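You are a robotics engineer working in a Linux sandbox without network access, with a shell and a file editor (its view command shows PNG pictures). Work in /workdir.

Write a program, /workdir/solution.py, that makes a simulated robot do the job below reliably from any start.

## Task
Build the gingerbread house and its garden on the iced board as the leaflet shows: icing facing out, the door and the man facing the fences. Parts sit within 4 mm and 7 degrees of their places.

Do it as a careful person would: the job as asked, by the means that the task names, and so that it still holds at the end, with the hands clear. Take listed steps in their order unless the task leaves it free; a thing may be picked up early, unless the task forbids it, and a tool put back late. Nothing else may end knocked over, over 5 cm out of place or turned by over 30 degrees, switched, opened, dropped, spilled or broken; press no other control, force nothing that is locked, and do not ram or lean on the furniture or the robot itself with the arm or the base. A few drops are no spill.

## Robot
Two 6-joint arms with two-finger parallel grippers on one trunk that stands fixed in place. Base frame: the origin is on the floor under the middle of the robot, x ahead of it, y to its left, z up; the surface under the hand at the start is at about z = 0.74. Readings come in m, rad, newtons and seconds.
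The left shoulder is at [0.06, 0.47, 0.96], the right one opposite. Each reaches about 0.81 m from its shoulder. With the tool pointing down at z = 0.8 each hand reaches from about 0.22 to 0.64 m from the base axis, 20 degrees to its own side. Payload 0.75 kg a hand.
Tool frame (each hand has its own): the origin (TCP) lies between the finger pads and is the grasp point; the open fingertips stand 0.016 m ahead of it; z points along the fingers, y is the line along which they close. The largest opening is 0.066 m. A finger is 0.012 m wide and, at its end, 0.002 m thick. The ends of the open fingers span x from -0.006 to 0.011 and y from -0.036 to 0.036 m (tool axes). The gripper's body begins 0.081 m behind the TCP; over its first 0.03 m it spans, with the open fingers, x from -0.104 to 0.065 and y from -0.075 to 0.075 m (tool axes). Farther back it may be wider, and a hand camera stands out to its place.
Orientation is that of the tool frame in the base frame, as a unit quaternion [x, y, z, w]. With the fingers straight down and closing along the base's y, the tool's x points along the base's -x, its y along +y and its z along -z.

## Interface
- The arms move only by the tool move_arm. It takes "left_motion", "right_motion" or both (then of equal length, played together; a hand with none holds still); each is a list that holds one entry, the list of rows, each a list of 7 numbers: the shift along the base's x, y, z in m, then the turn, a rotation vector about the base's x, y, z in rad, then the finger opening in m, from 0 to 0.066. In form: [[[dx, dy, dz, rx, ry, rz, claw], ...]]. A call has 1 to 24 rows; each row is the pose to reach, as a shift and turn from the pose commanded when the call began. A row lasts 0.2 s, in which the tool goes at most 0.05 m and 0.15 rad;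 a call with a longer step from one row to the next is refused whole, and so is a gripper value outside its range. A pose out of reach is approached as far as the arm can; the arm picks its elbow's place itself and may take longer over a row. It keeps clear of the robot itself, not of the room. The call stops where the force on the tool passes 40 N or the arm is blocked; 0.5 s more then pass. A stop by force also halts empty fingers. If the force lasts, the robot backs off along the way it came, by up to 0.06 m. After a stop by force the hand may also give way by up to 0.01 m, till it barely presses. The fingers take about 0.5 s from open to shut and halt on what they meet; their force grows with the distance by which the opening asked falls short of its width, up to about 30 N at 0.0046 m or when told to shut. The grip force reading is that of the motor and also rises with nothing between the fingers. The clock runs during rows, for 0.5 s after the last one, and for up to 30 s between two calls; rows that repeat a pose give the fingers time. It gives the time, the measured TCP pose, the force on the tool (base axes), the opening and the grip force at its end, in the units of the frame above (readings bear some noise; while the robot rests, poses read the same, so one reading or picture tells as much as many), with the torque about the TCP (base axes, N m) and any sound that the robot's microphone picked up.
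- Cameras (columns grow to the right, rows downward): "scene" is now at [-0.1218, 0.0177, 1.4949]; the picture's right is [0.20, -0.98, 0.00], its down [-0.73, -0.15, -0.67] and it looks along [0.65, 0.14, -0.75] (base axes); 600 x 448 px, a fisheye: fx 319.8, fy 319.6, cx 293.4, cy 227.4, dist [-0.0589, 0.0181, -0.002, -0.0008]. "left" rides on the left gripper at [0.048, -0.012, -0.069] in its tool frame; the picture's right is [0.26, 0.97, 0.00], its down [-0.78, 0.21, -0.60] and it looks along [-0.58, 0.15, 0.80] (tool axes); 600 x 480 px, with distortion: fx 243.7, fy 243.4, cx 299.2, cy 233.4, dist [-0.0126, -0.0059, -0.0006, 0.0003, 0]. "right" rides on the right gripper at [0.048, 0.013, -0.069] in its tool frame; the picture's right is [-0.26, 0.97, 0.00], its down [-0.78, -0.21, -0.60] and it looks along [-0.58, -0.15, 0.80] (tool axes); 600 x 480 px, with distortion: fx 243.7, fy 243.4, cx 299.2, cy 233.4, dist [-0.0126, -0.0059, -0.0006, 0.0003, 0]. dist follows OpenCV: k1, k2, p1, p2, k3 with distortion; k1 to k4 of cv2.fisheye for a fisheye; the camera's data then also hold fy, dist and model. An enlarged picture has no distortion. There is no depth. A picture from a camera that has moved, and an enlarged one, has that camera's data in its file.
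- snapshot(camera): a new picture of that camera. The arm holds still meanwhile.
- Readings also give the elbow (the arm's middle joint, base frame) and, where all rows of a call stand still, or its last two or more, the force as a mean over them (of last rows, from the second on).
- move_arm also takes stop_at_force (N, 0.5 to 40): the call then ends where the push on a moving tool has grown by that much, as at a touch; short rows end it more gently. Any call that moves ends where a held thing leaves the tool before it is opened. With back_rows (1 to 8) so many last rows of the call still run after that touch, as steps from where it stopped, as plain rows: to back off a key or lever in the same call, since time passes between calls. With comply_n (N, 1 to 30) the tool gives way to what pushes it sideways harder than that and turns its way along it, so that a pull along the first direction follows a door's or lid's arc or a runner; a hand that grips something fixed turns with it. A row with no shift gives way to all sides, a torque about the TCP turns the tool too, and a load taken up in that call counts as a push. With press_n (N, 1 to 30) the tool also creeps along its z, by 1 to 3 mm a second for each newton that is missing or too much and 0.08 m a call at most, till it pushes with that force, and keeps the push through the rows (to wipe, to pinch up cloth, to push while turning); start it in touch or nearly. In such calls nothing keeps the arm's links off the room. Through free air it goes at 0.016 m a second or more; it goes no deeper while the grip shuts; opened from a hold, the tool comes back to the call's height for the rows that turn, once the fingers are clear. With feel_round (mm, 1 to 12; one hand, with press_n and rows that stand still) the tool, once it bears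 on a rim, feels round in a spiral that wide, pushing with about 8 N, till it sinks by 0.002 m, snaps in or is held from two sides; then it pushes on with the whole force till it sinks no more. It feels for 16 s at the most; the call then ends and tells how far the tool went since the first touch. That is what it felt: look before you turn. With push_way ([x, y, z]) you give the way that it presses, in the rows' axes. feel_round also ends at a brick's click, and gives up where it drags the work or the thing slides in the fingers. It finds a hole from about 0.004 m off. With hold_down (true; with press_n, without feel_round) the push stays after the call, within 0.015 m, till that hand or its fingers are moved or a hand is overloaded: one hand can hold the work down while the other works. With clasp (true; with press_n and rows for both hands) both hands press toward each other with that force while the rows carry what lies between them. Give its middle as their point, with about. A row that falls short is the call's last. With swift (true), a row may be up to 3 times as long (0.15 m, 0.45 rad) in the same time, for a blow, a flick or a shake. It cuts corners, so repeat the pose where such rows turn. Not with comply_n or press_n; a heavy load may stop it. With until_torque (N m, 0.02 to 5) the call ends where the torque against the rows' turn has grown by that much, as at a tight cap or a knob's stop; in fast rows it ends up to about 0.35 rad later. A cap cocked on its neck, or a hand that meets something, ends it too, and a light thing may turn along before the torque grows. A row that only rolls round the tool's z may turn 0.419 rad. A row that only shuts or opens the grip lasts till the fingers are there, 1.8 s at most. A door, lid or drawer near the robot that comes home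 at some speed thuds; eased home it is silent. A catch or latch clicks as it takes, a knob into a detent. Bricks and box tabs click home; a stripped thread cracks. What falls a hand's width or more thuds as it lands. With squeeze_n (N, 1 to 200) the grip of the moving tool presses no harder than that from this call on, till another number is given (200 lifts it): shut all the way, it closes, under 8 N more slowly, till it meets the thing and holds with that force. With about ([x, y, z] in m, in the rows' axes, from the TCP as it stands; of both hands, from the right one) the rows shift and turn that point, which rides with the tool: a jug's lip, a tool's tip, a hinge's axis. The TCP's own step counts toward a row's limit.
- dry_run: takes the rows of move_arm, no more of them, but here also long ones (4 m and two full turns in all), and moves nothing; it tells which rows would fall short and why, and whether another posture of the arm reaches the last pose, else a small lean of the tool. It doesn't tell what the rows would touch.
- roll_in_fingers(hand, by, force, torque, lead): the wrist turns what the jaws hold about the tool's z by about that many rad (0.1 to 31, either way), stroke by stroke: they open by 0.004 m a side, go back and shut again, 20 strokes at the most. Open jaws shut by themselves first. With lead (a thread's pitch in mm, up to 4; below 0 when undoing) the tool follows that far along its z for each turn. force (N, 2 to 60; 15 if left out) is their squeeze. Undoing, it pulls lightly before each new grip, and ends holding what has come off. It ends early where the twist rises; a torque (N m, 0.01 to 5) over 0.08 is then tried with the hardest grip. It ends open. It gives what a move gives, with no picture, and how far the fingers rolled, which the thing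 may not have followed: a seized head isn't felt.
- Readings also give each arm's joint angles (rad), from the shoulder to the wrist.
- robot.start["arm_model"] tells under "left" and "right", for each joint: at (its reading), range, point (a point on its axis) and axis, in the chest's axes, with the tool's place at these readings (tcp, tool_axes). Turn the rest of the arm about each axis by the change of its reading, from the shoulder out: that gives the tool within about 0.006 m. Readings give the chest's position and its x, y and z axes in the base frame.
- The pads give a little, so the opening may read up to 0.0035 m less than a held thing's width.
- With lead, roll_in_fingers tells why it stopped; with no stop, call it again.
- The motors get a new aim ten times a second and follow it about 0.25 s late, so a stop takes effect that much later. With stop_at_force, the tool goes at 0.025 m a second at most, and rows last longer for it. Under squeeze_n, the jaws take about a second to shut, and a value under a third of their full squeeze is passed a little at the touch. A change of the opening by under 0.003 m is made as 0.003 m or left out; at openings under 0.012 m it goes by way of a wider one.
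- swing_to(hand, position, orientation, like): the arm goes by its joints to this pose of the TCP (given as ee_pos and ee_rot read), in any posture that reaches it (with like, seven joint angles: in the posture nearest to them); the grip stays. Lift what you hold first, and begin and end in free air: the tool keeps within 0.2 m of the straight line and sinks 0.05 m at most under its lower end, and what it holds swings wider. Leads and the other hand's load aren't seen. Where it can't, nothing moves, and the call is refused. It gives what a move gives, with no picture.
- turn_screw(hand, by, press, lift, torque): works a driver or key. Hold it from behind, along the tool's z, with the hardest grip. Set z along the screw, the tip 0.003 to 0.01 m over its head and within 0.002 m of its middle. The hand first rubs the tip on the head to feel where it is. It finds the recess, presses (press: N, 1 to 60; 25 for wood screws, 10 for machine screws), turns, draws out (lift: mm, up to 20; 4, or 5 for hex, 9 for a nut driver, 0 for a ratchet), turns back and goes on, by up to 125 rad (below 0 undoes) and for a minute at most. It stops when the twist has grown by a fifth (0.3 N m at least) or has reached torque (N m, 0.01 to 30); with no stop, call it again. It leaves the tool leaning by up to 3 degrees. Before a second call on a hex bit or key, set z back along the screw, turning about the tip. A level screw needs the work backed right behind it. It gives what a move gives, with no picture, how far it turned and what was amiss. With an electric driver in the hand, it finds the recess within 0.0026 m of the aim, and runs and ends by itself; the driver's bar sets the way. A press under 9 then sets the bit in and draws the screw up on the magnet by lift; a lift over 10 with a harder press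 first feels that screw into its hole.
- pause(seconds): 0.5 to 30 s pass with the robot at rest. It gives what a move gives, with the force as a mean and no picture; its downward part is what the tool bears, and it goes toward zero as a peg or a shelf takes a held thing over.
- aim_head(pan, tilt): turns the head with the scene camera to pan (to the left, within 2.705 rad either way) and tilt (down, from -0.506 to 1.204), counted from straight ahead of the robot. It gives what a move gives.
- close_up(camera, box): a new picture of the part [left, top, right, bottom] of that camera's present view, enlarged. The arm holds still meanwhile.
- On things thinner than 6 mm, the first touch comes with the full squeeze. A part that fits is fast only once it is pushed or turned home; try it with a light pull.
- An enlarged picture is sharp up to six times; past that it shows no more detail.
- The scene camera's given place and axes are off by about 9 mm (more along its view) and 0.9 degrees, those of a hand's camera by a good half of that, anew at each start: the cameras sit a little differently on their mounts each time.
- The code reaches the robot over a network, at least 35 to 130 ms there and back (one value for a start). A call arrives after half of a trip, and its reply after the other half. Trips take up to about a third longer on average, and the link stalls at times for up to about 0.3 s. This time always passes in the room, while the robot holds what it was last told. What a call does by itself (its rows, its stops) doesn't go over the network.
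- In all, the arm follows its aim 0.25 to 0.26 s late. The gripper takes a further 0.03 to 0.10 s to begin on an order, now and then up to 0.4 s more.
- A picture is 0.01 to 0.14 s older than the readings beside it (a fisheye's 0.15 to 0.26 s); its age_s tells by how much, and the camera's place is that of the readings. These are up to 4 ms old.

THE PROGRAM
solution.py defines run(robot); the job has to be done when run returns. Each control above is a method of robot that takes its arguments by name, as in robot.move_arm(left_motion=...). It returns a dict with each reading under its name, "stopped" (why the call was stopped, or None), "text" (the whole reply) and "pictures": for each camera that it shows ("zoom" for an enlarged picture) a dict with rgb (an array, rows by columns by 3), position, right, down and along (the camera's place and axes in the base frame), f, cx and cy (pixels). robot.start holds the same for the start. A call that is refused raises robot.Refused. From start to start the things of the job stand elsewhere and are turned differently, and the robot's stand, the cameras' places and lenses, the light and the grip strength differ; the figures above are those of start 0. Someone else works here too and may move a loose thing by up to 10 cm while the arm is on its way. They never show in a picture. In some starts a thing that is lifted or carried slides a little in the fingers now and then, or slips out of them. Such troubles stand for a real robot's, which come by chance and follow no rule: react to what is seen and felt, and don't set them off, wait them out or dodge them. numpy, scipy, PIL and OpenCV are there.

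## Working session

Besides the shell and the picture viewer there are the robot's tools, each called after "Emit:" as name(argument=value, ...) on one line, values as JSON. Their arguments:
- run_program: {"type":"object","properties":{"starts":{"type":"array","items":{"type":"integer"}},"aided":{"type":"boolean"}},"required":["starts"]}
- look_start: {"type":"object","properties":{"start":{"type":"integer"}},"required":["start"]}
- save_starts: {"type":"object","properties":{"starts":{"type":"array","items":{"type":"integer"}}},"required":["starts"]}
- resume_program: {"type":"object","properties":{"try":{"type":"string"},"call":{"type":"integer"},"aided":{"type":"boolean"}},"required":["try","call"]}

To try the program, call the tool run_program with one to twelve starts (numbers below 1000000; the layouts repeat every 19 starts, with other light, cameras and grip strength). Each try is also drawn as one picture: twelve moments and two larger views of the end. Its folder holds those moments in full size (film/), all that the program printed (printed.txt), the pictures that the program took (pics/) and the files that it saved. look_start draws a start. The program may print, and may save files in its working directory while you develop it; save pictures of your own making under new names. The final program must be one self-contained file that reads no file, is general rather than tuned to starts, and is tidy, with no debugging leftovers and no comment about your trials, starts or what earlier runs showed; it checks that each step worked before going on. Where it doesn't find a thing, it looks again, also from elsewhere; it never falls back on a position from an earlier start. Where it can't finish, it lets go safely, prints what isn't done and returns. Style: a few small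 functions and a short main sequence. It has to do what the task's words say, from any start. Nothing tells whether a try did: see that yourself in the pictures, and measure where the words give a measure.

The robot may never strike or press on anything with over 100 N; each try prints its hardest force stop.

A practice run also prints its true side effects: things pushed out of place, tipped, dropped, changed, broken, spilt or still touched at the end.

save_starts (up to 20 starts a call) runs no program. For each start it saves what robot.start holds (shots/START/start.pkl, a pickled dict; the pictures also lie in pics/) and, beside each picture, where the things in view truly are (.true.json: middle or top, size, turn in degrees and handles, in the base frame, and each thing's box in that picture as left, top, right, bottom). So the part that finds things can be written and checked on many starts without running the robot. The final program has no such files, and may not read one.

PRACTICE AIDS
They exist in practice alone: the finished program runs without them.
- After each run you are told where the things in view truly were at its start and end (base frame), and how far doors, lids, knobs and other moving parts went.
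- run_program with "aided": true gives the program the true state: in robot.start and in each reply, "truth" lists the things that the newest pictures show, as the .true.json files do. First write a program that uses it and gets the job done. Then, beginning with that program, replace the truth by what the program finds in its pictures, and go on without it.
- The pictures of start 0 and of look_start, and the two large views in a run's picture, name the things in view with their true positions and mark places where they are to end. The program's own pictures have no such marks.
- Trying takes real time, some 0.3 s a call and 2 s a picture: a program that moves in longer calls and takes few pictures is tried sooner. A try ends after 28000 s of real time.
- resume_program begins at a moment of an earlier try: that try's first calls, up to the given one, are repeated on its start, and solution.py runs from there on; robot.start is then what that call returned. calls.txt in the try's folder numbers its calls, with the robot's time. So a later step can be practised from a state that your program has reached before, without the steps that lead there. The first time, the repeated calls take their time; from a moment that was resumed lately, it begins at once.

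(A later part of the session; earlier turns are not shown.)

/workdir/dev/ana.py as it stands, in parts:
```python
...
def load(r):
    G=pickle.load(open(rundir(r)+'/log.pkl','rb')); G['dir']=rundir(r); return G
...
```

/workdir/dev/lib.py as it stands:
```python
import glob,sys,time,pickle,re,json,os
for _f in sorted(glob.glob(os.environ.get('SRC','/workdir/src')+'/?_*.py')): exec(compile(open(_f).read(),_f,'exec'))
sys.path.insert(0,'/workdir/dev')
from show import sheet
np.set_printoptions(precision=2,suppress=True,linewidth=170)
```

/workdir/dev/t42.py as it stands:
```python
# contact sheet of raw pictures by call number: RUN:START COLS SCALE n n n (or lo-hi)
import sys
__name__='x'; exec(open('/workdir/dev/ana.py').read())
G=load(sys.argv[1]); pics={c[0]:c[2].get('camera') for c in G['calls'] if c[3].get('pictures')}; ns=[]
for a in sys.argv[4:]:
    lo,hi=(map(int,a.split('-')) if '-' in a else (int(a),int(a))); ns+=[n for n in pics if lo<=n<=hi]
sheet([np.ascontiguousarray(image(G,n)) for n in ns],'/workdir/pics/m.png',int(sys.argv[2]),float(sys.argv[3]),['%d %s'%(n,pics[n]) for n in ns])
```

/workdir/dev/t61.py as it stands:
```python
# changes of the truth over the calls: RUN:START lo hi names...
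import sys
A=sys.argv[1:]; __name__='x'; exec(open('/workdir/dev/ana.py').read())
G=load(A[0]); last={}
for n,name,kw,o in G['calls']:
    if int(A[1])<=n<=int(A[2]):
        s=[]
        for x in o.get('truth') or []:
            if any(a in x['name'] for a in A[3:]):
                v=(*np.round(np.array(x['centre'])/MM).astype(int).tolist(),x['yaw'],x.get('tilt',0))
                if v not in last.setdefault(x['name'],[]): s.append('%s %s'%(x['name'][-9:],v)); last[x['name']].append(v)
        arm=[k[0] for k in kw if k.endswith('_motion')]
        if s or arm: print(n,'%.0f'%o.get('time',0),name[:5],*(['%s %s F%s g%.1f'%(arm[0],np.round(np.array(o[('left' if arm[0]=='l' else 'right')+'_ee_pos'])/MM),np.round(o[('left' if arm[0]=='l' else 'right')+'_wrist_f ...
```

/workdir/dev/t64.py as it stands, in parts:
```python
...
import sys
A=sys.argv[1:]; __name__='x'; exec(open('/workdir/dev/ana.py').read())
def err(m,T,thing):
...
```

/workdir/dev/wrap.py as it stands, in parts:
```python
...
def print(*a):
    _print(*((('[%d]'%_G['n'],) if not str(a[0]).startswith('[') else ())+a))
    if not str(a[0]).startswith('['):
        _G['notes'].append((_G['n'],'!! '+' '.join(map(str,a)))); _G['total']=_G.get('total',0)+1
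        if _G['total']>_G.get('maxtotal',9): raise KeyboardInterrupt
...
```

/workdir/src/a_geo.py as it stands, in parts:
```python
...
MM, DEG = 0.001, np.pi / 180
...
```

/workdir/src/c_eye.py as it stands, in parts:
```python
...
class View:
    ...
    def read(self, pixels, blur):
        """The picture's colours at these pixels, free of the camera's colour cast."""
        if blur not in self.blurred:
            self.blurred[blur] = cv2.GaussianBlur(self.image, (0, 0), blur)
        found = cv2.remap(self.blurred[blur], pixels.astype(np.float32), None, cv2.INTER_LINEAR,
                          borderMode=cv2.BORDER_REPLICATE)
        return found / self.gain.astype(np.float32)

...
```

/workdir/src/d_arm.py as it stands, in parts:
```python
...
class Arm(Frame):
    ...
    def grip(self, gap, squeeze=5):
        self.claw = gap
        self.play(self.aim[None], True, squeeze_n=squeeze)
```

```bash
cd /workdir && sed -n 136,200p src/b_shapes.py; timeout 100 python dev/t61.py 19:165 715 770 fence | cut -c1-150 | awk 'NR%1==0' | head -50
```

```text
    icing = [stud(0, 24.8 + 8.1 * k, 2.5, colour) for k, colour in enumerate((RED, GREEN, RED))]
    icing += [stud(x, 60.6, 1.6, ICING) for x in (-4, 4)] + piping(arc(0, 57.3, 5.5, 205, 335, 3), 1)
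    pinches = by_faces(45, [(0, 58), (0, 41), (14, 40), (0, 16)])
    pinches += by_edges(0, 58.3, X, 21, 0.8) + by_edges(0, 41, X, 46, 1.2) + by_edges(0, 24, X, 24, 2)
    return Kind('man', [(slab(outline), BISCUIT) for outline in outlines], icing, pinches)


def fence():
    body = [box(-28, 28, -4, 4, 0, 30.2), *(slab([(x - 7, 30.2), (x + 7, 30.2), (x, 42)]) for x in (-21, -7, 7, 21))]
    icing = [(box(-26.4, 26.4, -4.2, 4.2, z - 1.9, z + 1.9), COCOA) for z in (19.4, 28.7)]
    pinches = by_faces(25, [(0, 25), (7, 27), (19, 26), (0, 10)]) + by_edges(0, 21, X, 56, 2)
    return Kind('fence', [(points, WAFER) for points in body], icing, pinches, SPINS[::12])


def roof():
    plate = mirrored(box(7.8, 47.5, -66, 66, 0, 8)) + [box(-7.8, 7.8, *y, 0, 8) for y in ((-66, -51), (-41, 41), (51, 66))]
    body = [(points, BISCUIT) for points in plate] + [(lathe(0, 0, [(10.9, 8), (10.9, 25.5), (9, 27.5)]), PINK)]
    icing = [sweet(s * 31, s * (2.5 - k) * 20.6, 8, 3.5, (YELLOW, GREEN, RED)[k % 3]) for s in (1, -1) for k in range(6)]
    pinches = [Pinch((0, 0, 20), T[:3, 0], 22, 7, 0) for T in SPINS[:12]]
    pinches += [Pinch((x, y, 4), Z, 8, 6, 4) for x, y in ((36, 0), (24, 57), (-24, 57))]
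    return Kind('roof', body, icing, pinches, SPINS[::12], [HERE])


def lollipop(name, colour):
    head = lathe(0, 0, [(r, BALL + z) for r, z in arc(0, 0, 11.4, -80, 80, 8)], 16)
    body = [(head, colour), (lathe(0, 0, [(12.3, 61.2), (12.3, 65.6)], 16), colour),
            (lathe(0, 0, [(1.1, 0), (2.2, 1.8), (2.2, 63)], 12), ICING)]
    pinches = [Pinch((0, 0, BALL), rot(Y * slant * DEG) @ X, 24, 5, abs(slant) / 25) for slant in range(-54, 55, 18)]
    return Kind(name, body, (), pinches, SPINS, [turn(0, 81 * DEG)])


def candy_stick():
    pinches = [Pinch((0, 0, z), X, 13, 3.5, 0.03 * z) for z in (0, 22, 45)]
    body = [(lathe(0, 0, [(6.5, -63), (6.5, 63)]), (215, 208, 200))]
    return Kind('candy stick', body, (), pinches, np.vstack([SPINS, SPINS @ turn(0, np.pi)]), [LYING])


def candy_rest():
    blocks = [p for y in (-45, 45) for p in mirrored(slab([(0, 0), (16, 0), (16, 13), (6.6, 13), (0, 10)], y - 4, y + 4))]
    return Kind('candy rest', [(points, WOOD) for points in (box(-16, 16, -51.4, 51.4, 0, 4), *blocks)])


def leaflet():
    sheet = apply(turn(0, -LEAN * DEG), box(-210, 210, 0, 2, 0, 303))
    return Kind('leaflet', [(sheet, PAPER)])


APEX, PEG, BALL, LEAN = 120.8, 48, 63.4, 29
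GABLES = DOOR, WINDOW = door_gable(), window_gable()
SIDE, ROOF, CANDY, TREE, MAN, FENCE = side_wall(), roof(), candy_stick(), tree(), man(), fence()
LOLLIES = RED_LOLLY, YELLOW_LOLLY = lollipop('red lollipop', RED), lollipop('yellow lollipop', YELLOW)
WALL_SLOTS = (SIDE, 0, -105), (SIDE, 0, -35), (DOOR, 0, 35), (WINDOW, 0, 105)
TRIM_SLOTS = (FENCE, -42, -85), (FENCE, 42, -85), (MAN, 0, 0), (TREE, -42, 85), (TREE, 42, 85)
HOLDERS = [(lathe(x, 0, [(8.9, 10), (8.9, 26.4)]), WOOD) for x in (-64, 64)]
BOARD, LEAFLET = iced_board(), leaflet()

# The things that hold parts at first, with their parts.
STANDS = {
    stand('wall stand', 66, 125, WALL_SLOTS): [(kind, at(x, y, 10.5)) for kind, x, y in WALL_SLOTS],
    stand('trimmings stand', 88, 110, TRIM_SLOTS, HOLDERS): [(kind, at(x, y, 10.5)) for kind, x, y in TRIM_SLOTS],
    candy_rest(): [(CANDY, at(z=18.5) @ LYING)],
}
LOOSE = ROOF, ROOF, *LOLLIES

# A part's place on the board, and the way into it: the poses through which it comes, from the one in which it is
715 0 close fer fence (387, -236, 772, -98.0, 0); fer fence (376, -319, 772, -98.0, 0)
716 1331 move_ l [ 220.  619. 1079.] F[2. 2. 1.] g66.1 
717 1334 move_ r [ 380. -116.  890.] F[ 2.  3. -1.] g17.4 
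718 1336 move_ r [ 390. -219.  846.] F[ 3.  3. -1.] g17.4 
720 1339 move_ r [ 388. -218.  810.] F[ 0. -0.  1.] g17.4 
722 1342 move_ r [ 388. -218.  786.] F[ 1. -1.  1.] g17.4 
723 1344 move_ r [ 387. -219.  784.] F[-0.  1.  3.] g5.9 fer fence (387, -236, 773, -97.0, 0)
724 1345 move_ r [ 387. -219.  800.] F[ 0.  0. -2.] g5.9 fer fence (386, -236, 788, -97.0, 1)
725 1347 move_ r [ 387. -220.  826.] F[-1.  1. -2.] g5.9 fer fence (386, -236, 814, -97.0, 0)
727 0 close fer fence (386, -236, 815, -97.0, 0)
728 1352 move_ r [ 316.   35. 1190.] F[ 0. -0.  0.] g5.9 fer fence (324, 28, 1169, -84.0, 37)
729 1356 move_ r [330.  61. 831.] F[0. 1. 2.] g5.9 fer fence (334, 43, 816, -90.0, 3)
731 0 close fer fence (334, 42, 816, -90.0, 3)
732 1361 move_ r [ 298.   -2. 1036.] F[2. 5. 0.] g5.9 fer fence (302, -18, 1018, -89.0, 14)
733 1365 move_ r [211.  12. 950.] F[-0.  1.  2.] g5.9 fer fence (204, 14, 958, -162.0, 57)
734 1369 move_ r [311.  -9. 913.] F[1. 1. 1.] g5.9 fer fence (336, -1, 929, 17.0, 82)
736 0 close fer fence (336, -1, 928, 17.0, 81)
737 1376 move_ l [ 390.  284. 1022.] F[0. 0. 2.] g18.5 fer fence (336, -2, 928, 17.0, 81)
738 1380 move_ l [356.  70. 946.] F[1. 1. 0.] g18.5 fer fence (336, -2, 927, 17.0, 81)
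740 1383 move_ l [355.  35. 940.] F[-2.  3.  1.] g18.5 fer fence (337, -2, 927, 16.0, 81)
742 1385 move_ l [355.   9. 938.] F[-1.  3.  0.] g18.5 
743 1388 move_ l [356.   8. 938.] F[-2.  2.  2.] g5.6 fer fence (338, -2, 926, 16.0, 82)
744 1388 move_ r [312. -10. 911.] F[-1. -0.  0.] g16.8 
745 1390 move_ r [312. -30. 913.] F[ 2.  1. -2.] g16.8 
746 1392 move_ r [317. -71. 919.] F[ 2.  1. -3.] g16.8 
747 1396 move_ r [ 375. -297. 1008.] F[ 1.  0. -1.] g16.8 fer fence (338, -3, 926, 16.0, 82)
748 1399 move_ r [ 222. -621. 1080.] F[-0.  0. -2.] g16.8 
751 1402 move_ l [352.   8. 944.] F[ 2. -2. -3.] g5.6 fer fence (336, -2, 930, 14.0, 83)
752 0 close fer fence (335, -2, 930, 14.0, 83)
754 1406 move_ r [ 378. -290. 1009.] F[-1. -0.  1.] g16.8 fer fence (335, -1, 930, 14.0, 83)
755 1409 move_ r [318. -70. 919.] F[ 0.  1. -0.] g16.8 fer fence (334, -1, 931, 14.0, 83)
757 1413 move_ r [313. -35. 916.] F[-2. -2.  2.] g16.8 
759 1416 move_ r [310. -10. 913.] F[-1. -2.  2.] g16.8 
760 1417 move_ r [310.  -9. 913.] F[-2. -2.  1.] g5.6 fer fence (335, -1, 931, 14.0, 83)
761 1419 move_ l [351.   8. 945.] F[ 1. -0. -2.] g16.8 
762 1420 move_ l [352.  28. 947.] F[ 2. -3. -3.] g16.8 fer fence (336, 0, 930, 14.0, 83)
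763 1422 move_ l [355.  68. 952.] F[ 2. -3. -2.] g16.8 
764 1426 move_ l [ 394.  290. 1026.] F[ 1.  0. -2.] g16.8 
765 1429 move_ l [ 221.  620. 1081.] F[ 0.  0. -0.] g16.8 
768 1436 move_ r [ 239.   50. 1015.] F[ 0. -0. -2.] g5.9 fer fence (230, 49, 1023, -153.0, 61)
769 1440 move_ r [ 315.   34. 1192.] F[ 1.  0. -2.] g5.9 fer fence (322, 24, 1171, -85.0, 34)
770 1443 move_ r [330.  62. 828.] F[-2. -3. -0.] g5.9 fer fence (334, 42, 813, -90.0, 3)
```

```bash
cd /workdir && timeout 100 python dev/t42.py 19:165 4 0.56 783 794 795 801 809 810 813 816 838 846 847 864
```

```text
(no output)
```

View /workdir/pics/m.png

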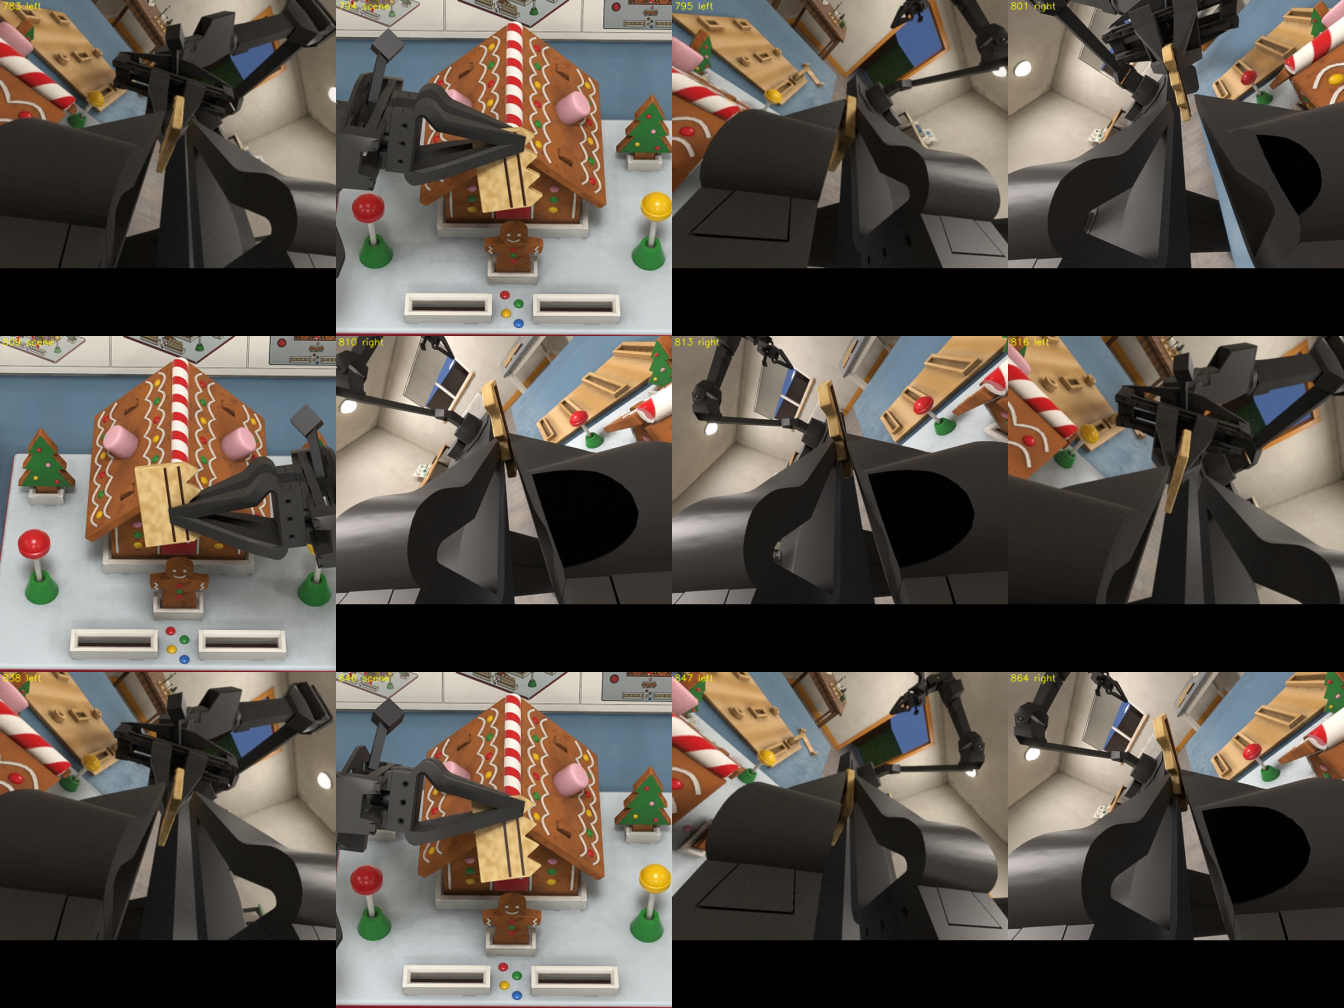

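```bash
cd /workdir && cat > dev/t66.py <<'EOF'
# all grips: gap, force, duration
import sys
A=sys.argv[1:]; __name__='x'; exec(open('/workdir/dev/ana.py').read())
for R in A:
    G=load(R); t=0; out=[]
    for n,name,kw,o in G['calls']:
        if name=='move_arm' and 'squeeze_n' in kw and 'time' in o:
            a='left' if 'left_motion' in kw else 'right'
            if kw[a+'_motion'][0][0][6]==0:
                note=[x for k,x in G['notes'] if k<=n and not x.startswith('!!')][-1].split()
                out.append('%d:%s%s %s %.1f/%.1fN'%(n,note[0][0],a[0],note[-1][:3],o[a+'_finger_gap']/MM,o[a+'_gripper_force']))
    print(R,' | '.join(x for x in out if os.environ.get('K','') in x))
EOF
K=fen timeout 300 python dev/t66.py $(ls runs | grep -E '^01[789]_') | cut -c1-400; timeout 100 python - <<'EOF'
__name__='x'; exec(open('/workdir/dev/ana.py').read())
G=load('19:165')
for n,name,kw,o in G['calls']:
    if n in(760,802,803,804): print(n,kw.get('squeeze_n'),o['text'][:900].replace('\n',' | '))
EOF
```

```text
017_start115 1039:pr fen 6.0/15.0N | 1076:pr fen 6.1/14.7N
017_start117 812:pr fen 7.8/3.2N | 847:pr fen 7.4/5.2N
017_start120 648:pr fen 54.7/3.3N | 687:pr fen 6.8/8.6N
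017_start121 
017_start122 
017_start123 1005:pr fen 54.6/5.2N | 1038:pr fen 5.4/6.5N
017_start124 670:pr fen 7.4/6.5N | 733:pr fen 5.8/26.5N
017_start127 738:pr fen 7.2/7.0N | 773:pr fen 5.8/6.2N
017_start128 689:pr fen 6.0/7.0N | 726:pr fen 6.0/32.4N
017_start129 731:pr fen 5.5/30.4N | 767:pr fen 7.5/3.1N
017_start130 685:pr fen 54.6/5.8N | 719:pr fen 6.0/7.4N
017_start131 892:pr fen 54.5/4.5N | 932:pr fen 5.5/6.6N
018_start133 697:pr fen 7.6/4.8N | 733:pr fen 5.7/6.7N
018_start135 748:pr fen 5.0/6.0N | 785:pr fen 6.0/31.5N
018_start136 672:pr fen 6.1/7.5N | 706:pr fen 6.5/31.5N
018_start137 826:pr fen 54.2/5.9N | 865:pr fen 7.7/2.7N
018_start138 667:pr fen 54.7/5.2N | 703:pr fen 6.0/12.3N
018_start140 653:pr fen 54.6/5.0N | 691:pr fen 6.4/9.5N
018_start141 883:pr fen 54.6/5.5N | 922:pr fen 7.4/7.1N
018_start144 825:pr fen 55.0/4.6N | 869:pr fen 7.4/5.4N
018_start145 715:pr fen 7.4/5.3N | 750:pr fen 5.8/30.4N
018_start147 
018_start150 689:pr fen 54.7/4.7N | 728:pr fen 6.7/11.4N
018_start151 614:pr fen 54.1/4.9N | 649:pr fen 7.5/6.4N
019_start152 
019_start153 737:pr fen 6.7/10.5N | 770:pr fen 7.5/5.2N
019_start154 636:pr fen 5.4/7.0N | 671:pr fen 6.0/12.9N
019_start158 708:pr fen 54.6/6.0N | 746:pr fen 7.3/7.4N
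019_start160 633:pr fen 54.9/5.1N | 669:pr fen 6.0/16.1N
019_start161 783:pr fen 54.6/5.1N | 819:pr fen 6.2/31.5N
019_start162 698:pr fen 6.0/6.6N | 741:pr fen 5.6/28.8N
019_start164 690:pr fen 6.9/11.7N | 725:pr fen 6.3/14.3N
019_start165 723:pr fen 5.9/6.2N | 743:hl fen 5.6/6.8N | 760:hr fen 5.6/7.6N | 785:hl fen 5.6/7.2N | 803:hr fen 5.0/6.8N | 840:hl fen 4.2/7.6N | 857:hr fen 4.2/7.1N | 896:pr fen 5.9/5.8N
019_start166 714:pr fen 5.9/6.7N | 749:pr fen 6.8/10.4N
019_start167 737:pr fen 5.5/5.9N | 771:pr fen 6.1/7.1N
019_start168 705:pr fen 54.5/6.1N | 764:pr fen 6.1/7.8N
760 5 time: 1417.1 | left_ee_pos: [0.351, 0.0085, 0.945] | left_ee_rot: [0.638, -0.393, 0.337, 0.57] | left_wrist_force: [1.4, -0.7, -1.9] | left_mean force: [1.77, -0.71, -1.91] | left_moment: [0.02, 0.01, -0.01] | left_finger_gap: 0.0056 | left_gripper_force: 7.1 | left_joint angles: [0.73, 0.503, 0.0, 1.916, 2.065, 1.025, 1.112] | left_elbow: [0.2071, 0.3389, 1.1939] | right_ee_pos: [0.3097, -0.0088, 0.9129] | right_ee_rot: [0.656, 0.387, 0.261, -0.593] | right_wrist_force: [-2.1, -1.9, 1.4] | right_mean force: [-1.63, -1.97, 1.56] | right_moment: [-0.01, -0.03, 0.01] | right_finger_gap: 0.0056 | right_gripper_force: 7.6 | right_joint angles: [0.771, 0.536, 0.0, 1.977, 2.033, 1.07, 1.183] | right_elbow: [0.207, -0.3278, 1.1869] | right joints allow a turn about the tool's z of: [1.745, -4.189] | chest position: [-0.0, -0.0002, 0.9599] | chest axes: [[1.0, 0.0, 0.0], [0.0, 1.0, 0.0], [0.0, 0.0, 1.0]] | head pan, tilt: [0.002, 0.871]
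802 None time: 1505.3 | left_ee_pos: [0.3494, 0.0077, 0.9442] | left_ee_rot: [0.637, -0.395, 0.336, 0.57] | left_wrist_force: [1.2, -0.7, -1.2] | left_moment: [-0.01, 0.04, -0.01] | left_finger_gap: 0.0059 | left_gripper_force: 7.0 | left_joint angles: [0.733, 0.503, 0.0, 1.916, 2.065, 1.025, 1.108] | left_elbow: [0.2058, 0.3382, 1.194] | right_ee_pos: [0.3099, -0.01, 0.916] | right_ee_rot: [0.657, 0.39, 0.266, -0.588] | right_wrist_force: [-1.7, -1.5, 1.7] | right_moment: [0.04, 0.01, 0.06] | right_finger_gap: 0.0168 | right_gripper_force: 0.0 | right_joint angles: [0.771, 0.52, 0.0, 1.984, 2.032, 1.054, 1.18] | right_elbow: [0.2042, -0.3301, 1.1911] | right joints allow a turn about the tool's z of: [1.745, -4.189] | chest position: [-0.0, -0.0002, 0.9599] | chest axes: [[1.0, 0.0, 0.0], [0.0, 1.0, 0.0], [0.0, 0.0, 1.0]] | head pan, tilt: [0.002, 0.871]
803 5 time: 1507.4 | left_ee_pos: [0.3497, 0.008, 0.9444] | left_ee_rot: [0.637, -0.394, 0.337, 0.57] | left_wrist_force: [1.8, -0.3, -1.3] | left_mean force: [1.6, -0.55, -1.62] | left_moment: [0.01, -0.03, -0.06] | left_finger_gap: 0.005 | left_gripper_force: 4.9 | left_joint angles: [0.731, 0.503, 0.0, 1.916, 2.065, 1.023, 1.108] | left_elbow: [0.2061, 0.339, 1.1939] | right_ee_pos: [0.3102, -0.0098, 0.915] | right_ee_rot: [0.657, 0.39, 0.266, -0.588] | right_wrist_force: [-2.6, -3.3, 2.1] | right_mean force: [-1.78, -2.19, 1.31] | right_moment: [-0.03, -0.01, -0.04] | right_finger_gap: 0.005 | right_gripper_force: 6.8 | right_joint angles: [0.771, 0.524, 0.0, 1.983, 2.032, 1.056, 1.178] | right_elbow: [0.205, -0.3292, 1.19] | right joints allow a turn about the tool's z of: [1.745, -4.189] | chest position: [-0.0, -0.0002, 0.9599] | chest axes: [[1.0, 0.0, 0.0], [0.0, 1.0, 0.0], [0.0, 0.0, 1.0]] | head pan, tilt: [0.002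, 0.871]
804 5 time: 1508.4 | left_ee_pos: [0.3496, 0.0079, 0.9446] | left_ee_rot: [0.637, -0.394, 0.337, 0.57] | left_wrist_force: [0.9, -1.5, -1.6] | left_mean force: [1.29, -0.91, -1.02] | left_moment: [0.02, -0.01, -0.04] | left_finger_gap: 0.0171 | left_gripper_force: 0.0 | left_joint angles: [0.733, 0.503, 0.0, 1.918, 2.065, 1.023, 1.108] | left_elbow: [0.2061, 0.339, 1.1939] | right_ee_pos: [0.3104, -0.0096, 0.9152] | right_ee_rot: [0.657, 0.39, 0.266, -0.588] | right_wrist_force: [-2.3, -1.7, -0.4] | right_mean force: [-2.17, -2.08, 1.3] | right_moment: [-0.02, 0.02, -0.03] | right_finger_gap: 0.005 | right_gripper_force: 6.4 | right_joint angles: [0.771, 0.524, 0.0, 1.981, 2.032, 1.056, 1.18] | right_elbow: [0.205, -0.3292, 1.19] | left joints allow a turn about the tool's z of: [4.189, -1.92] | chest position: [-0.0, -0.0002, 0.9599] | chest axes: [[1.0, 0.0, 0.0], [0.0, 1.0, 0.0], [0.0, 0.0, 1.0]] | head pan, tilt: [0.002, 0.871]
```

```bash
cd /workdir && cat > dev/t67.py <<'EOF'
import sys
A=sys.argv[1:]; __name__='x'; exec(open('/workdir/dev/ana.py').read())
rows={}
for R in A:
    G=load(R); C=G['calls']
    for i,(n,name,kw,o) in enumerate(C):
        if name=='move_arm' and 'squeeze_n' in kw and 'time' in o:
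            a='left' if 'left_motion' in kw else 'right'
            if kw[a+'_motion'][0][0][6]==0:
                note=[x for k,x in G['notes'] if k<=n and not x.startswith('!!')][-1].split()
                nxt=[c[3] for c in C[i+1:i+3] if 'time' in c[3]]
                rows.setdefault(note[-1] if note[-1] in('fence',) else 'flat' if 4<o[a+'_finger_gap']/MM<10 else 'other',[]).append((o[a+'_finger_gap']/MM,o[a+'_gripper_force'],o['time']-C[i-1][3]['time'],nxt[0][a+'_finger_gap']/MM,nxt[0][a+'_gripper_force'],nxt[-1][a+'_gripper_force'],int(R.split('start')[1]),n))
pickle.dump(rows,open('/tmp/grips.pkl','wb'))
for k,v in rows.items():
    v=np.array(v); print(k,len(v),'force quantiles',np.quantile(v[:,1],[0,.1,.5,.9,.99,1]),'gap',np.quantile(v[:,0],[0,.1,.5,.9,1]),'time',np.quantile(v[:,2],[0,.1,.5,.9,1]))
v=np.array(rows['fence']); v=v[v[:,0]<10]; np.set_printoptions(precision=1); print(v[np.argsort(v[:,1])][::2])
EOF
timeout 400 python dev/t67.py $(ls runs | grep -E '^01[789]_')
```

```text
flat 331 force quantiles [ 2.3  3.9 11.  28.9 32.7 33. ] gap [5.1 6.1 7.  7.8 8. ] time [1.2 1.3 1.4 1.7 2.3]
other 307 force quantiles [ 0.2   3.4   5.4   6.7  10.23 11.8 ] gap [ 0.   12.26 20.6  22.88 24.6 ] time [1.2 1.4 1.6 2.1 2.4]
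fence 70 force quantiles [ 2.7   4.79  6.75 26.73 31.78 32.4 ] gap [ 4.2   5.5   6.35 54.6  55.  ] time [1.2  1.3  1.55 2.1  2.3 ]
[[   7.7    2.7    1.4    7.7    3.2    2.9  137.   865. ]
 [   7.8    3.2    1.3    7.8    3.5    3.4  117.   812. ]
 [   7.4    5.2    1.3    7.4    5.5    5.3  117.   847. ]
 [   7.4    5.3    1.4    7.4    5.6    6.1  145.   715. ]
 [   5.9    5.8    1.6    6.2    7.4    6.8  165.   896. ]
 [   5.     6.     1.8    5.3    6.5    7.5  135.   748. ]
 [   5.9    6.2    1.9    5.9    6.1    6.9  165.   723. ]
 [   7.4    6.5    1.6    7.4    6.9    6.8  124.   670. ]
 [   5.5    6.6    2.1    5.5    6.2    6.1  131.   932. ]
 [   5.9    6.7    1.9    5.9    6.5    7.   166.   714. ]
 [   5.6    6.8    2.1    5.6    7.     7.2  165.   743. ]
 [   6.     7.     2.1    6.     6.9    6.8  128.   689. ]
 [   7.2    7.     1.3    7.     6.8    6.9  127.   738. ]
 [   4.2    7.1    2.1    4.2    7.3    7.3  165.   857. ]
 [   5.6    7.2    1.9    5.9    6.6    6.8  165.   785. ]
 [   7.3    7.4    1.4    7.3    7.6    7.3  158.   746. ]
 [   4.2    7.6    2.1    4.2    7.8    7.2  165.   840. ]
 [   6.1    7.8    2.     6.1    7.1    7.7  168.   764. ]
 [   6.4    9.5    1.4    6.4    9.     8.7  140.   691. ]
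 [   6.7   10.5    1.3    6.7   11.2   10.6  153.   737. ]
 [   6.9   11.7    1.5    6.9   11.5   11.3  164.   690. ]
 [   6.    12.9    1.4    6.    12.2   13.3  154.   671. ]
 [   6.1   14.7    1.3    6.1   15.1   15.4  115.  1076. ]
 [   6.    16.1    1.4    6.3    5.5    6.6  160.   669. ]
 [   5.6   28.8    1.4    5.     5.6    5.1  162.   741. ]
 [   5.8   30.4    1.4    5.8    6.4    6.9  145.   750. ]
 [   6.2   31.5    1.2    5.3    5.7    6.4  161.   819. ]
 [   6.    32.4    1.4    5.2    5.8    5.7  128.   726. ]]
```

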